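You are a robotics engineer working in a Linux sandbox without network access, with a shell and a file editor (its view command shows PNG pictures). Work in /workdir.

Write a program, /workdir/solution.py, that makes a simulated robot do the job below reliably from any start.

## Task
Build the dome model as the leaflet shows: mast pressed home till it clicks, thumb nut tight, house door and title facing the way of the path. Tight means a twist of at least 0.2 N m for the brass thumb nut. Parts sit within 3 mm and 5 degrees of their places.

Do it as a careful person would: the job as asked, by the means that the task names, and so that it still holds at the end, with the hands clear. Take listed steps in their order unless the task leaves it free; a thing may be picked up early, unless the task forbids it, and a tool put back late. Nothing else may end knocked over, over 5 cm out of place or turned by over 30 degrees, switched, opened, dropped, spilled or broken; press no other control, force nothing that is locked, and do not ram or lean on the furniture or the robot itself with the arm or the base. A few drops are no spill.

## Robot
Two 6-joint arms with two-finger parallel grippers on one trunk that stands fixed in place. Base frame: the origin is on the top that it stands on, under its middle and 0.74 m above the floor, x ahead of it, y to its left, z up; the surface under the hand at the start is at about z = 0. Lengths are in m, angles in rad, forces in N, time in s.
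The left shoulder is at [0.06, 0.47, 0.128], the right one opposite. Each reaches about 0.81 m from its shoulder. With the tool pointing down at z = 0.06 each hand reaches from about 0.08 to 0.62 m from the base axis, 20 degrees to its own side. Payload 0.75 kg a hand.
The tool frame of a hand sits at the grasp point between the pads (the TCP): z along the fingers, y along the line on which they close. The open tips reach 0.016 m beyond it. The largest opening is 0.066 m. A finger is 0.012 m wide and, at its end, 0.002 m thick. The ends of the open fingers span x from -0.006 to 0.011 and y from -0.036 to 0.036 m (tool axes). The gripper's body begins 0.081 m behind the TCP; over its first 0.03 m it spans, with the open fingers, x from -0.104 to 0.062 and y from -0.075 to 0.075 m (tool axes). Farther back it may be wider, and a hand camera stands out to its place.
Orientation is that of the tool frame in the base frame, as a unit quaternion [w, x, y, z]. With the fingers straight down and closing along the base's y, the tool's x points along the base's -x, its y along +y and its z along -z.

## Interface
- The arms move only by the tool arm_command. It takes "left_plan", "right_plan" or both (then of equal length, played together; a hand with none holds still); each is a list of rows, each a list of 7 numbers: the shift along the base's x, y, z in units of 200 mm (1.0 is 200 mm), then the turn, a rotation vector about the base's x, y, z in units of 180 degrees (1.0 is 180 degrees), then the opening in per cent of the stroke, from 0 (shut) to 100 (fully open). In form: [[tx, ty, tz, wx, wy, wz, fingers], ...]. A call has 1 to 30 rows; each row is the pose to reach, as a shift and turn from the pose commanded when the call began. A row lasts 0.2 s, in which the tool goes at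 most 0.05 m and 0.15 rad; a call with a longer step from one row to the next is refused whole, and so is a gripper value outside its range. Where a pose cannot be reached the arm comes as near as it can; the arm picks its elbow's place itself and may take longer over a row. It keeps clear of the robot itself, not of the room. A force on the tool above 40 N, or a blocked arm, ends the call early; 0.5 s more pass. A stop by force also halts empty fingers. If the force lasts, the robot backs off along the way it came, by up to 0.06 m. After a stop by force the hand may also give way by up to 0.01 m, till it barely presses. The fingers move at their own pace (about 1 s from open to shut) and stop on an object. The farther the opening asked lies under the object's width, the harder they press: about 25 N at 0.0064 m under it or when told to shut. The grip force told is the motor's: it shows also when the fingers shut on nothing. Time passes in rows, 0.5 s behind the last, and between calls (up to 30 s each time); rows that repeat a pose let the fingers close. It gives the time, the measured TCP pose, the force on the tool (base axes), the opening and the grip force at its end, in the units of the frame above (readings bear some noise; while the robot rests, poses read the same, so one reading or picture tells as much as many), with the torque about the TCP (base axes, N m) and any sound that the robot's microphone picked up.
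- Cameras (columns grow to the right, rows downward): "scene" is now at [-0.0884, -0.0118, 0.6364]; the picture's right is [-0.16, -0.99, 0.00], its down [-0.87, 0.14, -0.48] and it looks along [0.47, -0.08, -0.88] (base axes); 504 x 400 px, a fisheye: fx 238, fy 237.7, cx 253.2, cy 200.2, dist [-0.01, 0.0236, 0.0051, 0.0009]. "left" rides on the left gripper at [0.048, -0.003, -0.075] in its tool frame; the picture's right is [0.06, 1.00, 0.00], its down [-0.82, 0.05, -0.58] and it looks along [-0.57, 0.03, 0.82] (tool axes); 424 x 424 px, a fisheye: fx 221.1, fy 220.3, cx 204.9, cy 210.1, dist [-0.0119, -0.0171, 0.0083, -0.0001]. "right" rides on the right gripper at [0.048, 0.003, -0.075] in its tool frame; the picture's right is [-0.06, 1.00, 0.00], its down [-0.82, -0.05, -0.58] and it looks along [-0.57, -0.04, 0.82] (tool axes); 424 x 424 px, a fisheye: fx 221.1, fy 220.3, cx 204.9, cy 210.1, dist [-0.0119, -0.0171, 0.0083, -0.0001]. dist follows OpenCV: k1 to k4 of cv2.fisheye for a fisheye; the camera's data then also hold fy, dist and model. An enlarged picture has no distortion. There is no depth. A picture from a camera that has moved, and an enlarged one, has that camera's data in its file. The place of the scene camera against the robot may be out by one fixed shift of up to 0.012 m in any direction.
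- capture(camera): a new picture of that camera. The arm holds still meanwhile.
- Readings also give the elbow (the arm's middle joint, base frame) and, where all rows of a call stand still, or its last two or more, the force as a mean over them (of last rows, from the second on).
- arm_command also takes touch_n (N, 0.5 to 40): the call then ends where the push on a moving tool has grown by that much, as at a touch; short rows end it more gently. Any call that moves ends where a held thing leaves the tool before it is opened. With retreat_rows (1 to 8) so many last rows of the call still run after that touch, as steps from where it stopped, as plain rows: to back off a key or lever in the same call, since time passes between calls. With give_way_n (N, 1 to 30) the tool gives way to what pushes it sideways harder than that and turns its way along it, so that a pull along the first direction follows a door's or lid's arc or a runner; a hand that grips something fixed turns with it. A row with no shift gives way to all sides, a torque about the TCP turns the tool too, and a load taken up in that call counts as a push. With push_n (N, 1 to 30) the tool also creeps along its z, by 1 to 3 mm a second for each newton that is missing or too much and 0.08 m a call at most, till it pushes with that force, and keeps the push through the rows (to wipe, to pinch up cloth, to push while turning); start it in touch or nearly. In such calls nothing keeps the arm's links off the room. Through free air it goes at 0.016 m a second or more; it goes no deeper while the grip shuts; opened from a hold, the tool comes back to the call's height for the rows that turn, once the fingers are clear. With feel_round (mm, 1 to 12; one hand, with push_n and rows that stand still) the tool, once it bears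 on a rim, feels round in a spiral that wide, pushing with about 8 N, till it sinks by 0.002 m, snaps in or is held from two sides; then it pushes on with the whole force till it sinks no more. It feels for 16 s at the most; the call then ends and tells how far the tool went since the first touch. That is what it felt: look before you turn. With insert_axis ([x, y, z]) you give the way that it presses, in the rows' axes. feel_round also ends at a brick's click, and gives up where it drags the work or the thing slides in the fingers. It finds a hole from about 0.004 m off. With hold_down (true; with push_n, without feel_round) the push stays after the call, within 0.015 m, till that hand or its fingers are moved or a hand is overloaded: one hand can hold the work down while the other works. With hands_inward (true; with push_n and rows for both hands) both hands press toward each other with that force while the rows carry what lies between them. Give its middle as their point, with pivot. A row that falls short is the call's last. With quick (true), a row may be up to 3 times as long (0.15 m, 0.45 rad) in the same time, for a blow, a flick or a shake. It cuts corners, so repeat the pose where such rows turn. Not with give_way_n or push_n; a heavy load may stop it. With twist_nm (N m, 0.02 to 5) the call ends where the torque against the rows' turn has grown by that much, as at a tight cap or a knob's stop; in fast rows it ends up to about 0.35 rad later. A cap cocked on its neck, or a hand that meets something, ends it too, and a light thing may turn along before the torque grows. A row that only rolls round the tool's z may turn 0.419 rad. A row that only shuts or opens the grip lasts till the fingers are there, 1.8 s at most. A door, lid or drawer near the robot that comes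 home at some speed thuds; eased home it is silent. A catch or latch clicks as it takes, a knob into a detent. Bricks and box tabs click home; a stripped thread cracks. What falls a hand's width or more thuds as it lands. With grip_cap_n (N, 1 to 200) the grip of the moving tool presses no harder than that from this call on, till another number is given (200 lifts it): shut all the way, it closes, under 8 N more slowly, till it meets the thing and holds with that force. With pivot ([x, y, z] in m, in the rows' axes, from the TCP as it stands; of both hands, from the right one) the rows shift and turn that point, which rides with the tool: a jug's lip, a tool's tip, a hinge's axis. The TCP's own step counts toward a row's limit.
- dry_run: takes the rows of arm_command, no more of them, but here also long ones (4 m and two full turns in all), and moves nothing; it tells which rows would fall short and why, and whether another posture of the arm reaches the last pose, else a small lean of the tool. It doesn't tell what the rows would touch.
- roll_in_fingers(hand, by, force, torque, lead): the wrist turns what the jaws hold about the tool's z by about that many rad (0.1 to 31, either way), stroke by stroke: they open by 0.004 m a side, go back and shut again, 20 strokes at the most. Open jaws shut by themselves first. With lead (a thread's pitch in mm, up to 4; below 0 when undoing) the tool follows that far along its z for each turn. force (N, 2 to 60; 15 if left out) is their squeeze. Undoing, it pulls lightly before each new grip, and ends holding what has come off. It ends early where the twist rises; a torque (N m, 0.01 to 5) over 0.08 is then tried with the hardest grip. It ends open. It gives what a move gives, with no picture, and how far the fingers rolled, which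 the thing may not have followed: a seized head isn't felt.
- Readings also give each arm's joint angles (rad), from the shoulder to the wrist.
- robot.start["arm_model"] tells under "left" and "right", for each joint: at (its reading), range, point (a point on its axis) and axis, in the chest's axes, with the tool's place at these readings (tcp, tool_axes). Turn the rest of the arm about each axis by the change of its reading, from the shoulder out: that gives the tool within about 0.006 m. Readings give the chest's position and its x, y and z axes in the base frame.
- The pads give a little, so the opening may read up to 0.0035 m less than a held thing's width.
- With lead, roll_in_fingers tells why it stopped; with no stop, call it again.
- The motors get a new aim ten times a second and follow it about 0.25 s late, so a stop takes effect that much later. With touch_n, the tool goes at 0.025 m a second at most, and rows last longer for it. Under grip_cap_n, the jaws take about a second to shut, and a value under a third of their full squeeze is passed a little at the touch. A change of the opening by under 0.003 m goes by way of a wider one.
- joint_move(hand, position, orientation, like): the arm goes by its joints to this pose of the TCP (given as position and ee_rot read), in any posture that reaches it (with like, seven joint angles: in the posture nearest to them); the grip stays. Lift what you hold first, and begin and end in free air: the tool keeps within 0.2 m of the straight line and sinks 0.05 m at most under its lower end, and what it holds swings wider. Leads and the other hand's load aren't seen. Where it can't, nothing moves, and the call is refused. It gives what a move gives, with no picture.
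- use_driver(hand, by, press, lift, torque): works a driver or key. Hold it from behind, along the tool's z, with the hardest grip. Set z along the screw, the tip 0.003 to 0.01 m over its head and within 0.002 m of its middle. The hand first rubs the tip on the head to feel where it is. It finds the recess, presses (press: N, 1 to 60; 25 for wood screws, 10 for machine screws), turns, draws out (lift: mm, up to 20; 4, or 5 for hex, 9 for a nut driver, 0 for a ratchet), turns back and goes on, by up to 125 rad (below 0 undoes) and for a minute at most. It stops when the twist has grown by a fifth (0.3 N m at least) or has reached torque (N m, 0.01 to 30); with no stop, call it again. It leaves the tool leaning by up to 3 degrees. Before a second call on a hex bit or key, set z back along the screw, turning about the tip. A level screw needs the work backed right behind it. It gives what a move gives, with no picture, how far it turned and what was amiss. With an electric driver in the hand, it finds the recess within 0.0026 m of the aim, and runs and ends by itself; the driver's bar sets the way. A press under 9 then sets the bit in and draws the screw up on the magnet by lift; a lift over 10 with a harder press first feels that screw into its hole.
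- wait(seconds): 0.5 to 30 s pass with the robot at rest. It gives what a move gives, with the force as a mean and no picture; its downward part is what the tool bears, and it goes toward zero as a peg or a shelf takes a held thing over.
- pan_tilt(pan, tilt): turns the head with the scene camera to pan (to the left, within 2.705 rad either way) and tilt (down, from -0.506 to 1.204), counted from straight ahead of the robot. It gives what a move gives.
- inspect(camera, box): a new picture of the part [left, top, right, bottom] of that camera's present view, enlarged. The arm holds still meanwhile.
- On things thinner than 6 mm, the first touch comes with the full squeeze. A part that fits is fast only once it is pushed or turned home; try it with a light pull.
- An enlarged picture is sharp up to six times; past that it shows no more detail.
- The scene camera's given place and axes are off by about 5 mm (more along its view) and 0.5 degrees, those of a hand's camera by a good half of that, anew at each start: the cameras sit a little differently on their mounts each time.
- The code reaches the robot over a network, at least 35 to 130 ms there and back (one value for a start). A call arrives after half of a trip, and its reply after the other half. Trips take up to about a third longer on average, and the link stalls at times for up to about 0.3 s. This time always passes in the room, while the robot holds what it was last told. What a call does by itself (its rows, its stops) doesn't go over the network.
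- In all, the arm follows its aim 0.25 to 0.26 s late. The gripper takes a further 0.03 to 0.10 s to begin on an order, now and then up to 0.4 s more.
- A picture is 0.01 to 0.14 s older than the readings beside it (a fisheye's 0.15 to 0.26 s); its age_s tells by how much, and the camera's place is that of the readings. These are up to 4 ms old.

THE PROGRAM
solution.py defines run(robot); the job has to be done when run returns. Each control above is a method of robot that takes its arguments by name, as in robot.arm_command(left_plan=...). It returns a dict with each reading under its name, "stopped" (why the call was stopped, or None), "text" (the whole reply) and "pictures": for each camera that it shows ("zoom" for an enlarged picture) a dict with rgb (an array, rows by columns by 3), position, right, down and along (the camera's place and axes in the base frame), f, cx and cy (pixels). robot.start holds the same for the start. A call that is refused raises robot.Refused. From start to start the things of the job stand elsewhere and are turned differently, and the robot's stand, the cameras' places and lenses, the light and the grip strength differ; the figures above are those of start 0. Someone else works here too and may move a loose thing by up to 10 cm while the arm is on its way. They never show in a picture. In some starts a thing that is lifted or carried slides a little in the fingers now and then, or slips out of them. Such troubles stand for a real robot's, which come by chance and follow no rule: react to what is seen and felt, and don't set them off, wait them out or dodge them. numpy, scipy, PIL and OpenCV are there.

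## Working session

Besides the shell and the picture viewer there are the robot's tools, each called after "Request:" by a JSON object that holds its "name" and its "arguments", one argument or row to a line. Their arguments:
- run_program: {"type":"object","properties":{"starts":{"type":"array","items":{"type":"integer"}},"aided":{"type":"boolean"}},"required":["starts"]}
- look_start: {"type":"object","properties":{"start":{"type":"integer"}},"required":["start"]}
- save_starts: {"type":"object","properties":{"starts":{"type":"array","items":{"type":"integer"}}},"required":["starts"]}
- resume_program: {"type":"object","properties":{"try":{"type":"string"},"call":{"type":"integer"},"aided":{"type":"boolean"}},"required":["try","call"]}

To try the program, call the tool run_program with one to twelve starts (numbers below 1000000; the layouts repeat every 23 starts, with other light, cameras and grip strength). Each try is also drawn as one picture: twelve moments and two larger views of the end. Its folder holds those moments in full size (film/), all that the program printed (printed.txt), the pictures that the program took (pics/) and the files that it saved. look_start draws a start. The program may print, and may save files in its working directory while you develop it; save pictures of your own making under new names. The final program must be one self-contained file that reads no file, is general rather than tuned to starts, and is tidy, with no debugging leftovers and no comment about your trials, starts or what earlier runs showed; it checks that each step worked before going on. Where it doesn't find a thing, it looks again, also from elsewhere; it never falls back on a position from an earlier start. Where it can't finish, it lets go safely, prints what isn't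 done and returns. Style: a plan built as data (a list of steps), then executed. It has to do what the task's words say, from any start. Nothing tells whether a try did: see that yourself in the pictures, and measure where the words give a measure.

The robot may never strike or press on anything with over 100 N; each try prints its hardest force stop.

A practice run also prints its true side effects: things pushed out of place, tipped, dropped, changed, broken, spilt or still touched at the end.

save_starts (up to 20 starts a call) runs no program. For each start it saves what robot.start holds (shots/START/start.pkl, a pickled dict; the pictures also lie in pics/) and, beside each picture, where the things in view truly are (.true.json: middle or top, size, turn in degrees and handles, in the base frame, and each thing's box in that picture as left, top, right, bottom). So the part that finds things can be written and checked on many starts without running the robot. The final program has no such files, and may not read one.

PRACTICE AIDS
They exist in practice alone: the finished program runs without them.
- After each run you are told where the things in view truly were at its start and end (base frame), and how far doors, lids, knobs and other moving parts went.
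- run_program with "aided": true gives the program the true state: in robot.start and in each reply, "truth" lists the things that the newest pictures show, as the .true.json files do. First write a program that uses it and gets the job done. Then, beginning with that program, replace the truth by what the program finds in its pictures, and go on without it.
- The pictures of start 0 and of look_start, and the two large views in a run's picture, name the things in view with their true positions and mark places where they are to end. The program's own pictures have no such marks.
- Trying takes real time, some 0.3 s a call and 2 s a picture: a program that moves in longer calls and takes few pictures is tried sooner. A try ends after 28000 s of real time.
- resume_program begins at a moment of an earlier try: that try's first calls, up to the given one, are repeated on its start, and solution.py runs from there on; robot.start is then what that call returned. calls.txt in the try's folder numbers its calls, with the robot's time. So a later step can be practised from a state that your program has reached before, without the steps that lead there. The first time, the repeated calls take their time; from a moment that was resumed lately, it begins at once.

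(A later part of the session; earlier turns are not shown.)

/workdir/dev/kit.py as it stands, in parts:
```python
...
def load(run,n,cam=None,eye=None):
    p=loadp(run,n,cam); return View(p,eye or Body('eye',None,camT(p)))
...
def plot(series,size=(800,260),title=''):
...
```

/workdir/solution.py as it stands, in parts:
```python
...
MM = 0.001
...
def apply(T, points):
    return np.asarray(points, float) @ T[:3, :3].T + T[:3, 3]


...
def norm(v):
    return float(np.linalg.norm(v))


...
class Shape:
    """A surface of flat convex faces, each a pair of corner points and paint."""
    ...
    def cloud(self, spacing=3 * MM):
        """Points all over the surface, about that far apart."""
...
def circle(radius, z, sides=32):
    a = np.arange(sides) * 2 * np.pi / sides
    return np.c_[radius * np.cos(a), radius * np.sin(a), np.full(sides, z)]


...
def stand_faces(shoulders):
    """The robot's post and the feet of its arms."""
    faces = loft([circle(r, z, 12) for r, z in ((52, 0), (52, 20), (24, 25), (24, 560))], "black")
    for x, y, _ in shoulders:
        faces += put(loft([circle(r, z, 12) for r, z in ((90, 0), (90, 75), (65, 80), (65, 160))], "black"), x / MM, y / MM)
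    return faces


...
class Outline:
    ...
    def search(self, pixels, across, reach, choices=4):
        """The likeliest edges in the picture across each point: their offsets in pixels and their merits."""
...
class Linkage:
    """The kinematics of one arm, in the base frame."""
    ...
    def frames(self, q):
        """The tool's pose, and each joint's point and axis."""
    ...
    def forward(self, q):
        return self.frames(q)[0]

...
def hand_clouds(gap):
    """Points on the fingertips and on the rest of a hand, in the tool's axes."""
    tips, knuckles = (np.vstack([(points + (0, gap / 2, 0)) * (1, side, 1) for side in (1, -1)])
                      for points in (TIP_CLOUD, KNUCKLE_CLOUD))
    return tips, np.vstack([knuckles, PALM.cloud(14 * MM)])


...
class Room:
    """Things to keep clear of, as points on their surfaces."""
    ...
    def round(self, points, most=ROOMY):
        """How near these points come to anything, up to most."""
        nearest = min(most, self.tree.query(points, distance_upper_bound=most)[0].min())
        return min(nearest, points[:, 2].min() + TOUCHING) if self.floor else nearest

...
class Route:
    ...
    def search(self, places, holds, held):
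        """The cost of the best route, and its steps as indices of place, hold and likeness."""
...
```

```bash
cd /workdir && cat src/70_work.py src/80_steps.py dev/debug.py dev/e8.py dev/e9.py dev/e6.py
```

```text
# ---------------------------------------------------------------- the work

NEAR_ENOUGH, STRAIGHT_ENOUGH, NUT_TORQUE, TRIES = 3 * MM, 5 * DEG, 0.35, 7

# For the left hand: position, heading and lean of the poses from which its camera looks; the first is its rest.
LOOKOUTS = [((0.33, 0.4, 0.28), -95, 35), ((0.42, 0.3, 0.27), -30, 10), ((0.22, 0.28, 0.27), -120, 10),
            ((0.38, 0.1, 0.28), -45, 22), ((0.25, 0.08, 0.3), -140, 10)]


def mm(x=0.0, y=0.0, z=0.0):
    return shift(x * MM, y * MM, z * MM)


def lookout(arm, index):
    (x, y, z), facing, lean = LOOKOUTS[index]
    side = np.sign(arm.link.shoulder[1])
    return shift(x, side * y, z) @ turn_z(side * facing * DEG) @ turn_y((180 - lean) * DEG)


class Builder:
    """The skills that the steps of the plan are made of."""

    def __init__(self, robot):
        self.board, rack, holder = Thing("board", BOARD), Thing("rack", RACK), Thing("holder", HOLDER)
        things = [self.board, Thing("leaflet", LEAFLET), rack, holder,
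                  Thing("mast", MAST, parent=holder), Thing("title", TITLE, mm(*HOLDER_TITLE_AT), holder),
                  *(Thing(f"rib {k + 1}", RIB, mm(0, y), rack) for k, y in enumerate(RACK_ROW)),
                  Thing("ring", RING), Thing("house", HOUSE), Thing("hub", HUB), Thing("disc", DISC), Thing("nut", NUT),
                  Thing("red tree", RED_TREE), Thing("green tree 1", GREEN_TREE), Thing("green tree 2", GREEN_TREE)]
        self.things, self.rig = {thing.name: thing for thing in things}, Rig(robot, things)
        self.surveyed, self.tried, self.came_from = False, [], {}

    # moving through free air

    def travel(self, arm, goal):
        path = way_to(self.rig, arm, goal)
        arm.forget_play()
        arm.follow(path, rest=2)

    def park(self, arm):
        """Takes the hand to the side, from where its camera watches the board."""
        if norm(gap_between(arm.hand.T, lookout(arm, 0))[:3]) > 0.06:
            arm.opening = 0.0 if arm.held else STROKE
            self.travel(arm, lookout(arm, 0))

    def back_off(self, arm):
        """Gets a hand clear of the work after some trouble."""
        if arm.held and arm.has_lost_hold():
            arm.held.attach(None)
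            arm.held.known, arm.held = False, None
        if room_of(self.rig, arm.held).round_load(arm, arm.q) < 0.7 * ROOMY:
            if arm.held:
                arm.withdraw(0.045 * UP, -UP)
            else:
                arm.open_to(max(arm.opening, arm.gap + 14 * MM))
                arm.withdraw(-0.045 * arm.hand.T[:3, 2], -UP)

    # finding things

    def survey(self):
        """Finds everything with the scene camera, and sets all three cameras right against the board."""
        rig = self.rig
        for arm in rig.arms:
            self.park(arm)
        view = rig.camera.whole()
        if not rig.find(self.board, rig.camera, view, spread(15, 15, 1, 6)):
            raise Trouble("the board is not in view")
        rig.true_up_scene(self.board)
        for thing in rig.things[1:]:
            if thing.parent is None:
                rig.find(thing, rig.camera, view)
        stands = [thing for thing in rig.known() if thing.kind in STANDS]
        for arm in rig.arms:
            if rig.fit([arm.camera.whole()], stands, {}, [self.board], reaches=(44, 16, 6, 3), tries=40):
                raise Trouble(f"the {arm.side} camera does not find the board")
        self.surveyed = True

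    def look_round(self, part):
        """With the arms out of the way, finds again what is no longer where it was; the part is checked as well."""
        rig = self.rig
        for arm in rig.arms:
            self.park(arm)
        things = [thing for thing in rig.things if thing.parent is None or thing is part]
        things = [thing for thing in things if not (thing.fast or rig.holder_of(thing))]
        view = rig.camera.whole()
        for stands in (True, False):
            lost = [thing for thing in things if (thing.kind in STANDS) == stands and not (thing.known and rig.still_there(thing))]
            for thing in lost:
                thing.known = False
            for thing in lost:
                if not rig.find(thing, rig.camera, view):
                    thing.known = bool(thing.parent) and thing.parent.known

    def hunt(self, thing):
        """Looks for a thing that the scene camera does not show, with the hands' cameras, from several places."""
        rig = self.rig
        for index, arm in itertools.product(range(len(LOOKOUTS)), rig.arms):
            if index and (arm.held or strain(arm, lookout(arm, index)) == np.inf):
                continue
            self.park(rig.other(arm))
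            self.travel(arm, lookout(arm, index))
            view, stands = arm.camera.whole(), [stand for stand in rig.known() if stand.kind in STANDS]
            rig.fit([view], stands, {}, [], reaches=(24, 10, 4))
            if rig.find(thing, arm.camera, view):
                return
        raise Trouble(f"the {thing.name} is nowhere to be seen")

    # picking up

    def take(self, part, arm, grasp):
        """Brings the open hand to the part, guided by the cameras, and shuts it."""
        def goal(back):
            return part.world @ grasp.T @ shift(z=-back)

        def look():
            focus = np.vstack([ball(apply(goal(0), PAD), 0.045), ball(part.middle, min(part.kind.radius, 0.05))])
            if self.rig.look(arm, [part], focus):
                raise Trouble(f"the {part.name} is not where it was")

        self.tried.append((arm, goal(0)))
        arm.opening = spare_for(grasp.width)
        self.travel(arm, goal(STAND_OFF))
        look()
        arm.move(goal(0.034), rest=2)
        look()
        arm.line_up(goal(0.02), [PAD], goal(0)[:3, 2], 1.2 * MM, 2 * DEG)
        arm.creep(goal(0), [PAD], goal(0)[:3, 2])
        arm.open_to(0)
        arm.grasp = grasp
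        trace("shut", part.name, round(arm.gap / MM, 1), gap_between(goal(0), arm.hand.T) / U)
        if arm.has_lost_hold() or arm.gap > grasp.width + 2.5 * MM:
            raise Trouble(f"the fingers have missed the {part.name}")
        now = inv(arm.hand.T) @ part.world @ grasp.T @ shift(*PAD)
        centred = pose(swing(now[:3, 1], Y) @ now[:3, :3], now[:3, 3] * (1, 0, 1))
        self.came_from[part], arm.held = Place(part.parent, part.T), part
        part.parent, part.T = arm.hand, centred @ inv(grasp.T @ shift(*PAD))
        self.tried.pop()

    def pick_up(self, part, route):
        arm, grasp, *_ = route.next_leg()
        rise = route.rise(route.places[0])
        self.park(self.rig.other(arm))
        self.take(part, arm, grasp)
        arm.withdraw(rise * UP, arm.hand.T[:3, 2])

    # putting in

    def put(self, part, route):
        """Carries the held part to the next place of its route and lowers it there; returns that place."""
        arm, _, place, like = route.next_leg()
        kind, way = part.kind, -place.base.world[:3, 2] if place.base else -UP
        entry, needed = (kind.entry, [part, place.base]) if place.base else (0, [part])

        def goal(up):
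            return shift(*-way * up) @ world_of(place) @ like @ inv(part.T)

        def look():
            focus = np.vstack([ball(point, 0.03) for point in (*apply(world_of(place), kind.marks), part.middle)])
            if arm.has_lost_hold() or self.rig.look(arm, needed, focus):
                raise Trouble(f"the {part.name} or its place is not where it was")

        self.tried.append((arm, goal(0)))
        self.park(self.rig.other(arm))
        self.travel(arm, goal(max(route.rise(place), entry + 0.025)))
        look()
        for attempt in range(3):
            arm.move(goal(entry + 16 * MM), rest=2)
            look()
            marks = apply(inv(goal(0)) @ world_of(place), kind.marks)
            arm.line_up(goal(entry + 6 * MM), marks, way, kind.play if place.base else 3 * MM)
            self.rig.heard.clear()
            height = arm.creep(goal(0), marks, way, 4 * MM)
            look()
            off, turn = kind.misfit(inv(world_of(place)) @ part.world)
            trace("lowered", part.name, round(height / MM, 1), np.r_[off / MM, turn / DEG])
            if not place.base or off[2] < kind.drive + 2.5 * MM and norm(off[:2]) < 4 * MM:
                self.tried.pop()
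                return place
            arm.withdraw(-way * (entry - height + 20 * MM), way)
        raise Trouble(f"the {part.name} does not go in")

    def let_go(self, arm, place):
        part = arm.held
        arm.slide(3 * MM * UP)
        part.attach(place.base, world_of(place) if part.fast else None)
        arm.held = None
        arm.open_to(min(spare_for(arm.grasp.width), arm.gap + 14 * MM))
        arm.withdraw(-STAND_OFF * arm.hand.T[:3, 2], -UP)

    def press_home(self, arm, place):
        mast = arm.held
        for _ in range(12):
            if any(word in sound for sound in self.rig.heard for word in ("snap", "click")):
                mast.fast = True
                return self.let_go(arm, place)
            arm.slide(-3 * MM * UP)
        raise Trouble("the mast has not clicked")

    def screw_down(self, arm, place):
        nut = arm.held
        for _ in range(6):
            reply = self.rig.call("roll_in_fingers", hand=arm.side, by=31, force=15, torque=NUT_TORQUE, lead=1.0)
            trace("rolled", (inv(world_of(place)) @ arm.hand.T @ nut.T)[:3, 3] / MM, reply["stopped"])
            if reply["stopped"]:
                break
        nut.attach(place.base)
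        arm.held, arm.opening = None, spare_for(arm.grasp.width)
        arm.withdraw(-STAND_OFF * arm.hand.T[:3, 2], -UP)

    def check(self, part, place, arm):
        """Looks at the part that the hand has just left; returns whether it sits at the place."""
        if self.rig.look(arm, [part], ball(part.middle, part.kind.radius + 0.015), [place.base] * bool(place.base)):
            raise Trouble(f"the {part.name} has not stayed where it was put")
        if part.kind in (HOUSE, TITLE):
            self.rig.tell_front(part)
        off, turn = part.kind.misfit(inv(world_of(place)) @ part.world)
        trace("check", part.name, np.r_[off / MM, turn / DEG])
        return norm(off) < NEAR_ENOUGH and turn < STRAIGHT_ENOUGH

    # whole steps

    def places_for(self, step):
        """The step's free seats, the one that is farthest for the nearer arm first."""
        part, base = self.things[step.part], self.things[step.base]
        taken = [thing.at for thing in self.rig.riders(base) if thing.kind is part.kind and thing is not part]
        free = [Place(base, T) for T in step.seats if all(norm((base.world @ T)[:3, 3] - at) > 0.02 for at in taken)]
        shoulder = min((arm.link.shoulder for arm in self.rig.arms), key=lambda point: norm(point - part.at))
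        return sorted(free, key=lambda place: -norm(world_of(place)[:3, 3] - shoulder))

    def fit_part(self, step, shunned):
        """Takes the step's part to its seat, by way of other places where one grasp will not do."""
        part = self.things[step.part]
        for thing in (self.things[step.base], part):
            if not thing.known:
                self.hunt(thing.chain()[-1])
        seat, *sockets = self.places_for(step)
        for _ in range(5):
            if part.parent is None:
                part.settle()
            route = Route(self.rig, part, seat, sockets, shunned)
            if not self.rig.holder_of(part):
                self.pick_up(part, route)
            arm, place = self.rig.holder_of(part), self.put(part, route)
            (step.finish if place is seat else Builder.let_go)(self, arm, place)
            if self.check(part, place, arm) and place is seat:
                return
        raise Trouble(f"the {part.name} does not sit in its place")

    def carry_out(self, step):
        """Does one step, looking afresh after each trouble; returns the last trouble if the step stays undone."""
        self.tried.clear()
        for attempt in range(TRIES):
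            try:
                for arm in self.rig.arms * bool(attempt):
                    self.back_off(arm)
                if not self.surveyed:
                    self.survey()
                elif attempt:
                    self.look_round(self.things[step.part])
                return self.fit_part(step, self.tried[1:] if attempt < TRIES - 2 else [])
            except Trouble as trouble:
                trace("TROUBLE", trouble)
                reason = trouble
        return reason

    def clear_hands(self):
        """Puts back whatever is still held and takes both hands away from the work."""
        for arm in self.rig.arms:
            with contextlib.suppress(Trouble):
                self.back_off(arm)
                if arm.held:
                    self.let_go(arm, self.put(arm.held, Route(self.rig, arm.held, self.came_from[arm.held])))
            with contextlib.suppress(Trouble):
                self.park(arm)


# ---------------------------------------------------------------- the plan, in the leaflet's order

Step = collections.namedtuple("Step", "part base seats finish", defaults=[Builder.let_go])

PLAN = [
    Step("house", "board", [mm(*HOUSE_AT)]),
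    Step("mast", "board", [mm()], Builder.press_home),
    Step("hub", "mast", [mm(z=112.8)]),
    *(Step(f"rib {k + 1}", "board", [turn_z(angle * DEG) @ mm(RIB_RADIUS) for angle in RIB_ANGLES]) for k in range(8)),
    Step("disc", "mast", [mm(z=131.4)]),
    Step("nut", "mast", [mm(z=139.4)], Builder.screw_down),
    Step("ring", "board", [mm(z=100.4)]),
    Step("title", "board", [mm(*TITLE_AT)]),
    Step("red tree", "board", [mm(*RED_TREE_AT)]),
    *(Step(f"green tree {k}", "board", [mm(*place) for place in GREEN_TREES_AT]) for k in (1, 2)),
]


def build(builder):
    for done, step in enumerate(PLAN):
        trouble = builder.carry_out(step)
        if trouble:
            print(f"Stopped: {trouble}. Not done: {', '.join(step.part for step in PLAN[done:])}.")
            break
    else:
        print("The dome model is built.")
    builder.clear_hands()


import pickle, time, traceback
U=np.array([MM]*3+[DEG]*3); np.set_printoptions(precision=1,suppress=True,linewidth=200,sign=' ')
class Tap:
    """logs calls; keeps last reading"""
    me=None
    def __init__(s,robot): s._r=robot; s.start=robot.start; s.Refused=robot.Refused; s.n=0; s.log=[]; s.last=robot.start; s.fits=[]; Tap.me=s; s.t0=time.time(); s.out=open('trace.txt','w')
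    def __getattr__(s,name):
        def f(**k):
            r=getattr(s._r,name)(**k); s.n+=1
            if 'left_position' in r: s.last=r
            for p in (r.get('pictures') or {}).values(): p['rgb']=np.ascontiguousarray(p['rgb']); PICN[p['rgb'].ctypes.data]=s.n
            odd=[l for l in r['text'].split('\n') if not l.startswith(('left_','right_','time:','chest','head pan','left joints','right joints'))] if 'left_position' in r else []
            if odd: trace('   >>',name,' | '.join(odd)[:400])
            s.log.append((s.n,name,k,{a:b for a,b in r.items() if a!='pictures'}))
            return r
        return f
    def save(s,x=None): pickle.dump((s.log,s.fits,x),open('log.pkl','wb')); pickle.dump(s.start,open('start.pkl','wb'))
PICN={}
def trace(*a):
    t=Tap.me
    print(f'[{t.n} {t.last["time"]:.0f}s]' if t else '',*a,file=t.out if t else None,flush=True)
def trace_fit(rig,fit,views,before,missed):
    ns=[PICN.get(v.rgb.ctypes.data,0) for v in views]
    trace('  fit',ns,'MISSED' if missed else '',' '.join(f'{b.name}:{fit.support(b):.2f}' for b in fit.wanted),'|',' '.join(f'{b.name}{np.round(six_of(inv(T)@b.T)/U,1)}'.replace('  ',' ') for T,b in zip(before,fit.free) if (getattr(b,"kind",None) not in (RACK,HOLDER))))
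    if Tap.me: Tap.me.fits.append(dict(ns=ns,eyes=[v.eye.world for v in views],wanted=[b.name for b in fit.wanted],poses={b.name:b.world for b in rig.known()},parents={b.name:(b.parent and b.parent.name,b.fast) for b in rig.things},scene_eye=rig.camera.eye.T,covs=[a.cov.copy() for a in rig.arms],grasps=[a.grasp and tuple(a.grasp) for a in rig.arms],hands=[(a.hand.T,a.gap,a.errors.copy(),a.q) for a in rig.arms],free={b.name:T for b,T in zip(fit.free,before)}))
def guarded(robot,f):
    t=Tap(robot); b=Builder(t)
    try: f(b)
    except Exception: traceback.print_exc(file=t.out); print(traceback.format_exc().strip().split('\n')[-1])
    trace('real',round(time.time()-t.t0),'cpu',round(time.process_time())); t.save({n:(x.world,x.known) for n,x in b.things.items()})

def run(robot):
    def f(b):
        rig=b.rig; arm=rig.arms[1]; nut=b.things['nut']
        def st(tag):
            r=rig.robot.last; trace(tag,round(arm.q[5],3),r['right_moment'][2],r['right_grip_force'],round(arm.gap*1000,1),'lag',round(gap_between(arm.link.forward(arm.q),arm.aimed)[5]/DEG,2),r.get('heard'))
        b.park(arm); arm.anchor()
        nut.settle(); seat=Place(b.things['mast'],mm(z=139.4))
        b.pick_up(nut,Route(rig,nut,seat)); b.put(nut,Route(rig,nut,seat)); st('put')
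        def see():
            m=rig.look(arm,[nut,seat.base],ball(nut.middle,0.04)); off,turn=NUT.misfit(inv(world_of(seat))@nut.world)
            trace('nut',m,off/MM,round(turn/DEG,1),'hand',(inv(world_of(seat))@arm.hand.T)[:3,3]/MM,round(angle_between(arm.hand.T[:3,2],-UP)/DEG,1),'board yaw',round(heading(b.board.T[:,0])/DEG,2))
            return off[2]
        h=see()
        for k in range(10):
            if h>1.5*MM: a=2.7-arm.q[5]; arm.roll(a,a/6.28*MM); st('turn')
            else:
                n=0
                while arm.q[5]<2.6:
                    m=abs(rig.robot.last['right_moment'][2]); arm.roll(0.15 if m<0.13 else 0.03); st('slow'); n+=m>0.13
                    if abs(rig.robot.last['right_moment'][2])>0.65 or n>40: see(); return
            h=see()
            nut.attach(seat.base); arm.held=None; arm.open_to(.04)
            arm.roll(-2.7-arm.q[5]); arm.open_to(0); st('shut'); nut.attach(arm.hand); arm.held=nut
    resumed(robot,f)

def run(robot):
    def f(b):
        rig=b.rig; rng=np.random.default_rng(1); out=[]
        for arm in rig.arms: b.park(arm)
        arm=rig.arms[1]; arm.anchor(); here=arm.aimed
        while len(out)<900:
            k=len(out)%3
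            c,r=((arm.link.shoulder[:2],rng.uniform(.1,.24)),((0,0),rng.uniform(.07,.22)),((.2,-.15),rng.uniform(0,.3)))[k]; a=rng.uniform(-1.7,1.7)
            T=shift(c[0]+r*np.cos(a),c[1]+r*np.sin(a),rng.uniform(.015,.14))@turn_z(rng.uniform(-np.pi,np.pi))@turn_y(np.pi-rng.choice([0,0,10,20,30,45,60])*DEG)@turn_z(rng.uniform(-np.pi,np.pi))
            if strain(arm,T)==np.inf: continue
            q=arm.angles_for(T); mid=shift(.3,-.25,.2)@turn_y(np.pi); qm=arm.angles_for(mid)
            path=[arm.link.forward(x) for x in [*np.linspace(arm.q,qm,4)[1:],*np.linspace(qm,q,13)[1:]]]
            rows=[[*(gap_between(here,P)/ROW_UNITS).tolist(),float(rng.choice([30,100]))] for P in path]
            try: rep=robot.dry_run(right_plan=rows)
            except robot.Refused as e: rep={'text':'REF '+str(e)}
            out.append((T,q,[arm.link.inverse(P) for P in path],{k:v for k,v in rep.items() if k!='pictures'}))
        pickle.dump(out,open('dry.pkl','wb'))
    guarded(robot,f)

def run(robot):
    guarded(robot,build)
```

```bash
cd /workdir && cat > dev/an13.py <<'E'
import pickle,collections,re,numpy as np
d=pickle.load(open('runs/023_start6/dry.pkl','rb'))
c=collections.Counter()
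for T,q,path,rep in d:
    c[re.sub(r'[-\d.]+','#',rep['text'])[:330]]+=1
for k,v in c.most_common(12): print(v,k,'\n')
print([r[3] for r in d if 'body' in r[3]['text']][0])
E
python3 dev/an13.py
```

```text
667 every row is in reach 

39 right hand would fall short: row # (row #: the arm would meet the robot's body; short by # m and # rad; no clear posture reaches the last pose from here; it does with the tool turned by [#, #, #] rad about the base axes) 

29 right hand would fall short: row #, # (row #: the arm would meet the robot's body; short by # m and # rad; no clear posture reaches the last pose from here) 

18 right hand would fall short: row # (row #: joint # at its end (# is at the shoulder); short by # m and # rad; another posture of the arm reaches the last pose) 

17 right hand would fall short: row #, #, #, #, #, # (row #: joint # at its end (# is at the shoulder); short by # m and # rad; another posture of the arm reaches the last pose) 

16 right hand would fall short: row # (row #: the arm would meet the robot's body; short by # m and # rad; no clear posture reaches the last pose from here) 

14 right hand would fall short: row #, # (row #: joint # at its end (# is at the shoulder); short by # m and # rad; another posture of the arm reaches the last pose) 

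14 right hand would fall short: row #, #, # (row #: joint # at its end (# is at the shoulder); short by # m and # rad; another posture of the arm reaches the last pose) 

12 right hand would fall short: row #, #, #, # (row #: joint # at its end (# is at the shoulder); short by # m and # rad; another posture of the arm reaches the last pose) 

10 right hand would fall short: row #, #, #, #, #, #, #, # (row #: joint # at its end (# is at the shoulder); short by # m and # rad; another posture of the arm reaches the last pose) 

10 right hand would fall short: row #, #, #, #, # (row #: joint # at its end (# is at the shoulder); short by # m and # rad; another posture of the arm reaches the last pose) 

9 right hand would fall short: row #, #, #, #, #, #, # (row #: joint # at its end (# is at the shoulder); short by # m and # rad; another posture of the arm reaches the last pose) 

{'stopped': None, 'text': "right hand would fall short: row 14, 15 (row 14: the arm would meet the robot's body; short by 0.019 m and 0.07 rad; no clear posture reaches the last pose from here)", 'right hand would fall short': "row 14, 15 (row 14: the arm would meet the robot's body; short by 0.019 m and 0.07 rad; no clear posture reaches the last pose from here)", 'truth': [{'name': 'site board', 'centre': [0.35, 0.016, 0.018], 'size': [0.3, 0.27, 0.036], 'yaw': -84.0, 'tilt': 0, 'foot_top_z': [0.0, 0.036]}, {'name': 'plywood rib', 'centre': [0.179, 0.272, 0.074], 'size': [0.096, 0.006, 0.131], 'yaw': -93.0, 'tilt': 0, 'foot_top_z': [0.009, 0.14]}, {'name': 'plywood rib', 'centre': [0.213, 0.27, 0.074], 'size': [0.096, 0.006, 0.131], 'yaw': -93.0, 'tilt': 0, 'foot_top_z': [0.009, 0.14]}, {'name': 'plywood rib', 'centre': [0.247, 0.268, 0.074], 'size': [0.096, 0.006, 0.131], 'yaw': -93.0, 'tilt': 0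, 'foot_top_z': [0.009, 0.14]}, {'name': 'plywood rib', 'centre': [0.281, 0.266, 0.074], 'size': [0.096, 0.006, 0.131], 'yaw': -93.0, 'tilt': 0, 'foot_top_z': [0.009, 0.14]}, {'name': 'plywood rib', 'centre': [0.315, 0.264, 0.074], 'size': [0.096, 0.006, 0.131], 'yaw': -93.0, 'tilt': 0, 'foot_top_z': [0.009, 0.14]}, {'name': 'plywood rib', 'centre': [0.349, 0.263, 0.074], 'size': [0.096, 0.006, 0.131], 'yaw': -93.0, 'tilt': 0, 'foot_top_z': [0.009, 0.14]}, {'name': 'plywood rib', 'centre': [0.383, 0.261, 0.074], 'size': [0.096, 0.006, 0.131], 'yaw': -93.0, 'tilt': 0, 'foot_top_z': [0.009, 0.14]}, {'name': 'plywood rib', 'centre': [0.417, 0.259, 0.074], 'size': [0.096, 0.006, 0.131], 'yaw': -93.0, 'tilt': 0, 'foot_top_z': [0.009, 0.14]}, {'name': 'green model tree', 'centre': [0.161, 0.377, 0.038], 'size': [0.035, 0.035, 0.076], 'yaw': -63.0, 'tilt': 0, 'foot_top_z': [0.0, 0.076]}, {'name': 'green model tree', 'centre': [0.25, 0.468, 0.038], 'size': [0.035, 0.035, 0.076], 'yaw': 177.0, 'tilt': 0, 'foot_top_z': [0.0, 0.076]}, {'name': 'red model tree', 'centre': [0.326, 0.517, 0.038], 'size': [0.035, 0.035, 0.076], 'yaw': 25.0, 'tilt': 0, 'foot_top_z': [0.0, 0.076]}, {'name': 'title plate', 'centre': [0.255, 0.38, 0.026], 'size': [0.06, 0.004, 0.034], 'yaw': -89.0, 'tilt': 0, 'foot_top_z': [0.009, 0.043]}, {'name': 'model house', 'centre': [0.183, -0.348, 0.023], 'size': [0.044, 0.036, 0.046], 'yaw': -139.0, 'tilt': 0, 'foot_top_z': [0.0, 0.046]}, {'name': 'crown hub', 'centre': [0.11, -0.232, 0.009], 'size': [0.056, 0.056, 0.018], 'yaw': -28.0, 'tilt': 0, 'foot_top_z': [0.0, 0.019]}, {'name': 'clamp disc', 'centre': [0.242, -0.228, 0.004], 'size': [0.052, 0.052, 0.008], 'yaw': -46.0, 'tilt': 0, 'foot_top_z': [0.0, 0.008]}]}
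```

```bash
cd /workdir && cat > dev/an13.py <<'E'
import pickle,collections,re,numpy as np,sys
sys.path.insert(0,'.')
import solution as S
np.set_printoptions(precision=2,suppress=True,linewidth=200)
d=pickle.load(open('runs/023_start6/dry.pkl','rb'))
st=pickle.load(open('runs/023_start6/start.pkl','rb'))
L=S.Linkage(st['arm_model']['right'],np.array(st['chest position']))
print(L.limits, L.points, L.tool, L.wrist)
c=collections.Counter(); ex=collections.defaultdict(list)
for T,q,path,rep in d:
    m=re.search(r'\(row (\d+): ([^;]*);',rep['text'])
    if m:
        c[m.group(2)]+=1; ex[m.group(2)].append((int(m.group(1)),path[int(m.group(1))-1],path[-1]))
for k,v in c.most_common():
    print(v,k)
    if 'body' not in k:
        for e in ex[k][:6]: print('  ',e)
E
python3 dev/an13.py; sed -n '/def stand_faces/,/^$/p;/def palm_faces/,/^$/p' src/25_parts.py
```

```text
[[-3.05  3.05]
 [-1.82  1.22]
 [ 0.03  3.11]
 [-3.05  3.05]
 [-1.83  2.2 ]
 [-3.05  3.05]] [[ 0.06 -0.47  0.08]
 [ 0.06 -0.47  0.13]
 [ 0.12 -0.47  0.43]
 [ 0.12 -0.47  0.63]
 [ 0.12 -0.47  0.73]
 [ 0.12 -0.47  0.83]] [[ 1.   -0.   -0.    0.12]
 [ 0.    1.    0.   -0.47]
 [ 0.   -0.    1.    0.93]
 [ 0.    0.    0.    1.  ]] [ 0.   0.  -0.2]
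122 joint 6 at its end (1 is at the shoulder)
   (9, array([-0.41, -0.08,  2.01,  0.15,  1.58,  1.15]), array([-1.55, -0.06,  2.24,  0.31,  1.69,  1.56]))
   (14, array([ 0.86,  0.73,  0.96,  0.  ,  1.46,  2.39]), array([ 0.87,  0.8 ,  0.88, -0.  ,  1.46,  2.54]))
   (10, array([ 0.1 , -0.09,  2.25,  0.4 ,  1.32,  1.56]), array([-0.36, -0.08,  2.57,  0.69,  1.23,  2.15]))
   (10, array([-0.77, -0.28,  2.23,  0.16,  1.47,  0.7 ]), array([-1.86, -0.41,  2.54,  0.27,  1.47,  0.67]))
   (9, array([ 0.14, -0.24,  2.28, -0.43,  1.3 ,  1.78]), array([-0.47, -0.37,  2.78, -0.86,  1.14,  2.81]))
   (14, array([ 1.08,  0.49,  1.17, -0.  ,  1.48,  2.66]), array([ 1.11,  0.55,  1.11,  0.  ,  1.48,  2.83]))
107 the arm would meet the robot's body
4 joint 4 at its end (1 is at the shoulder)
   (15, array([ 1.99,  0.19,  2.67, -2.13,  0.88, -0.75]), array([ 1.99,  0.19,  2.67, -2.13,  0.88, -0.75]))
   (13, array([ 1.55,  0.46,  1.72, -1.71,  0.52, -1.73]), array([ 1.71,  0.57,  1.71, -2.05,  0.33, -2.22]))
   (14, array([ 1.64,  0.14,  2.34, -1.47,  0.95, -1.97]), array([ 1.73,  0.17,  2.39, -1.6 ,  0.91, -2.21]))
   (15, array([ 1.76,  0.17,  2.07, -1.24,  1.12, -2.  ]), array([ 1.76,  0.17,  2.07, -1.24,  1.12, -2.  ]))
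def palm_faces():
    """The rail of the fingers, the two cameras and the wrist, in the tool's axes."""
    boxes = ((-36, 26, 152, -108, -80), (26, 62, 24, -100, -70), (-113, -30, 44, -145, -90), (-35, 35, 64, -235, -108))
    return [face for x0, x1, depth, low, high in boxes for face in put(block(x1 - x0, depth, low, high, "black"), (x0 + x1) / 2)]

def stand_faces(shoulders):
    """The robot's post and the feet of its arms."""
    faces = loft([circle(r, z, 12) for r, z in ((52, 0), (52, 20), (24, 25), (24, 560))], "black")
    for x, y, _ in shoulders:
        faces += put(loft([circle(r, z, 12) for r, z in ((90, 0), (90, 75), (65, 80), (65, 160))], "black"), x / MM, y / MM)
    return faces
```

```bash
cd /workdir && cat > dev/an13.py <<'E'
import pickle,collections,re,numpy as np,sys
sys.path.insert(0,'.')
import solution as S
from solution import *
import matplotlib; matplotlib.use('Agg')
import matplotlib.pyplot as plt
np.set_printoptions(precision=2,suppress=True,linewidth=200)
d=pickle.load(open('runs/023_start6/dry.pkl','rb'))
st=pickle.load(open('runs/023_start6/start.pkl','rb'))
L=S.Linkage(st['arm_model']['right'],np.array(st['chest position']))
rows=[]
for T,q,path,rep in d:
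    m=re.search(r'\(row (\d+): ([^;]*);',rep['text'])
    n=int(m.group(1)) if m else 16
    if m and 'body' not in m.group(2): continue
    for i in range(max(3,n-3),min(n,15)+1):
        rows.append((path[i-1],i==n))
pickle.dump(rows,open('dev/selfcol.pkl','wb'))
F=[]
for q,bad in rows:
    T,P,A=L.frames(q)
    pts=[T[:3,3]+T[:3,2]*s for s in (0,-.05,-.1,-.15,-.2)]
    cam=apply(T,(-.08,0,-.12))
    F.append([bad,*[norm((p-L.shoulder)[:2]) for p in pts],*[norm(p[:2]) for p in pts],T[2,3],q[2],norm((cam-L.shoulder)[:2]),norm(cam[:2])])
F=np.array(F); b=F[:,0]>0
fig,ax=plt.subplots(2,3,figsize=(15,9))
for a,(i,j,xl) in zip(ax.ravel(),[(1,3,'sh tcp / -100'),(3,5,'sh -100/wrist'),(3,13,'sh -100/cam'),(6,8,'post tcp/-100'),(8,10,'post -100/wrist'),(8,14,'post -100/cam')]):
    a.plot(F[~b,i],F[~b,j],'g.',ms=3); a.plot(F[b,i],F[b,j],'r.',ms=6); a.set_title(xl); a.set_xlim(0,.3); a.set_ylim(0,.3); a.grid()
plt.tight_layout(); plt.savefig('v/a.png',dpi=75)
E
python3 dev/an13.py
```

```text
Traceback (most recent call last):
  File "/workdir/dev/an13.py", line 5, in <module>
    import matplotlib; matplotlib.use('Agg')
    ^^^^^^^^^^^^^^^^^
ModuleNotFoundError: No module named 'matplotlib'
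```

View /workdir/v/a.png

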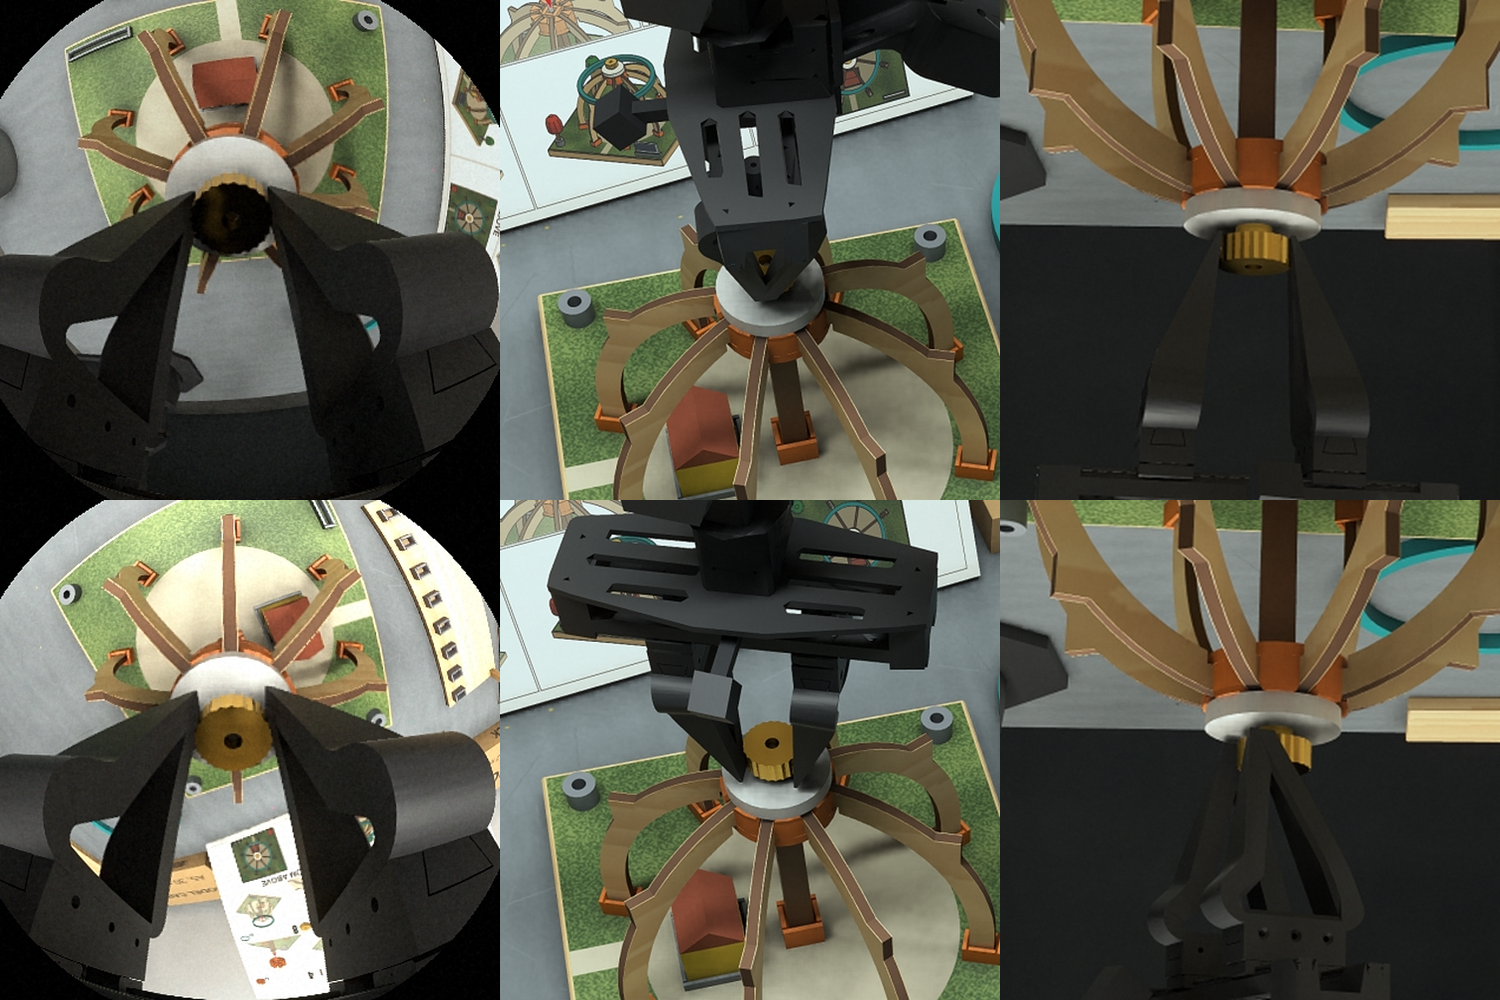

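```bash
cd /workdir && cat > dev/an13.py <<'E'
import pickle,collections,re,numpy as np,sys
sys.path.insert(0,'.')
from solution import *
np.set_printoptions(precision=3,suppress=True,linewidth=200)
d=pickle.load(open('runs/023_start6/dry.pkl','rb'))
st=pickle.load(open('runs/023_start6/start.pkl','rb'))
L=Linkage(st['arm_model']['right'],np.array(st['chest position']))
rows=[]
for T,q,path,rep in d:
    m=re.search(r'\(row (\d+): ([^;]*);',rep['text'])
    n=int(m.group(1)) if m else 16
    if m and 'body' not in m.group(2): continue
    for i in range(max(3,n-3),min(n,15)+1):
        rows.append((path[i-1],i==n))
pickle.dump(rows,open('dev/selfcol.pkl','wb'))
stand=Shape(stand_faces([L.shoulder,L.shoulder*(1,-1,1)])); room=Room([stand.cloud(8*MM)],floor=False)
F=[]
for q,bad in rows:
    T,P,A=L.frames(q)
    tips,bulk=hand_clouds(.066)
    pts=[T[:3,3]+T[:3,2]*s for s in (0,-.05,-.1,-.15,-.2)]
    F.append([bad,room.round(apply(T,tips),1),room.round(apply(T,bulk),1),min(norm((p-L.shoulder)[:2]) for p in pts),min(norm(p[:2]) for p in pts),T[2,3],q[2],q[4],q[3]])
F=np.array(F); b=F[:,0]>0
near=F[:,3]<F[:,4]
for name,m in (('shoulder',near),('post',~near)):
    print(name,m.sum(),(m&b).sum())
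    for j,n in ((1,'tips'),(2,'bulk'),(3 if name=='shoulder' else 4,'axis')):
        print(n,'bad pct',np.percentile(F[m&b,j],[10,50,75,90,95,100]),'good pct',np.percentile(F[m&~b,j],[0,1,3,10,20]))
    print(F[m&b][np.argsort(-F[m&b,2])][:10,1:])
E
python3 dev/an13.py
```

```text
shoulder 964 61
tips bad pct [ 0.007  0.019  0.023  0.034  0.046  0.076] good pct [ 0.002  0.014  0.026  0.038  0.05 ]
bulk bad pct [ 0.004  0.014  0.024  0.051  0.056  0.079] good pct [ 0.     0.004  0.015  0.031  0.044]
axis bad pct [ 0.112  0.137  0.154  0.166  0.17   0.185] good pct [ 0.108  0.118  0.129  0.148  0.163]
[[ 0.046  0.079  0.142  0.324  0.09   2.295  1.67   0.169]
 [ 0.03   0.061  0.156  0.597  0.068  2.393  1.39   0.118]
 [ 0.022  0.057  0.142  0.555  0.025  2.279  1.512  0.035]
 [ 0.01   0.056  0.134  0.216  0.066  2.361  1.535  0.089]
 [ 0.009  0.053  0.117  0.435  0.058  2.445  1.479 -0.147]
 [ 0.013  0.052  0.137  0.543  0.065  2.394  1.483  0.155]
 [ 0.022  0.051  0.138  0.585  0.095  2.417  1.64   0.411]
 [ 0.015  0.05   0.102  0.54   0.101  2.424  1.662 -0.058]
 [ 0.013  0.049  0.123  0.444  0.023  2.35   1.469  0.014]
 [ 0.016  0.041  0.126  0.53   0.068  2.513  1.375 -0.175]]
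post 1465 46
tips bad pct [ 0.002  0.028  0.053  0.066  0.08   0.106] good pct [ 0.001  0.019  0.029  0.052  0.074]
bulk bad pct [ 0.001  0.002  0.002  0.004  0.015  0.04 ] good pct [ 0.     0.001  0.002  0.012  0.031]
axis bad pct [ 0.026  0.068  0.088  0.099  0.104  0.117] good pct [ 0.015  0.053  0.075  0.106  0.125]
[[ 0.079  0.04   0.589  0.117  0.067  0.565  1.574 -0.784]
 [ 0.04   0.017  0.371  0.103  0.12   1.817  1.227 -0.   ]
 [ 0.014  0.016  0.32   0.091  0.04   2.18   0.62  -0.732]
 [ 0.011  0.01   0.482  0.095  0.028  1.44   1.145 -0.   ]
 [ 0.106  0.005  0.543  0.069  0.049  1.089  1.082 -0.847]
 [ 0.017  0.003  0.546  0.076  0.114  0.855  1.432 -0.331]
 [ 0.058  0.003  0.448  0.026  0.084  1.655  0.909 -1.342]
 [ 0.028  0.003  0.349  0.07   0.039  1.713  1.45   0.191]
 [ 0.017  0.003  0.506  0.114  0.018  1.357  0.915  1.335]
 [ 0.049  0.003  0.405  0.079  0.048  1.432  1.575 -0.22 ]]
```

```bash
cd /workdir && cat > dev/an14.py <<'E'
import pickle,numpy as np,sys
sys.path.insert(0,'.')
from solution import *
from scipy.optimize import differential_evolution
np.set_printoptions(precision=3,suppress=True,linewidth=200)
st=pickle.load(open('runs/023_start6/start.pkl','rb'))
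L=Linkage(st['arm_model']['right'],np.array(st['chest position']))
rows=pickle.load(open('dev/selfcol.pkl','rb'))
Ts=np.array([L.forward(q) for q,_ in rows]); b=np.array([x for _,x in rows]); Q=np.array([q for q,_ in rows])
ax=lambda s:Ts[:,:3,3]+Ts[:,:3,2]*s
near=np.min([np.linalg.norm((ax(s)-L.shoulder)[:,:2],axis=1) for s in (0,-.1,-.2)],0)<np.min([np.linalg.norm(ax(s)[:,:2],axis=1) for s in (0,-.1,-.2)],0)
im=np.full((900,1500,3),255,np.uint8)
for k,s in enumerate((0,-.08,-.2)):
    P=ax(s)
    for r,(m,c) in enumerate(((near,L.shoulder),(~near,np.zeros(3)))):
        for bad in (0,1):
            for p in P[m&(b==bad)]:
                u=(p-c)[:2]*800
                cv2.circle(im,(int(250+500*k-u[1]),int(280+450*r-u[0])),3 if bad else 1,(0,0,255) if bad else (0,150,0),-1)
        for rr in (.1,.15,.2): cv2.circle(im,(250+500*k,280+450*r),int(rr*800),(180,180,180),1)
cv2.imwrite('v/a.png',im)
E
python3 dev/an14.py
```

```text
(no output)
```

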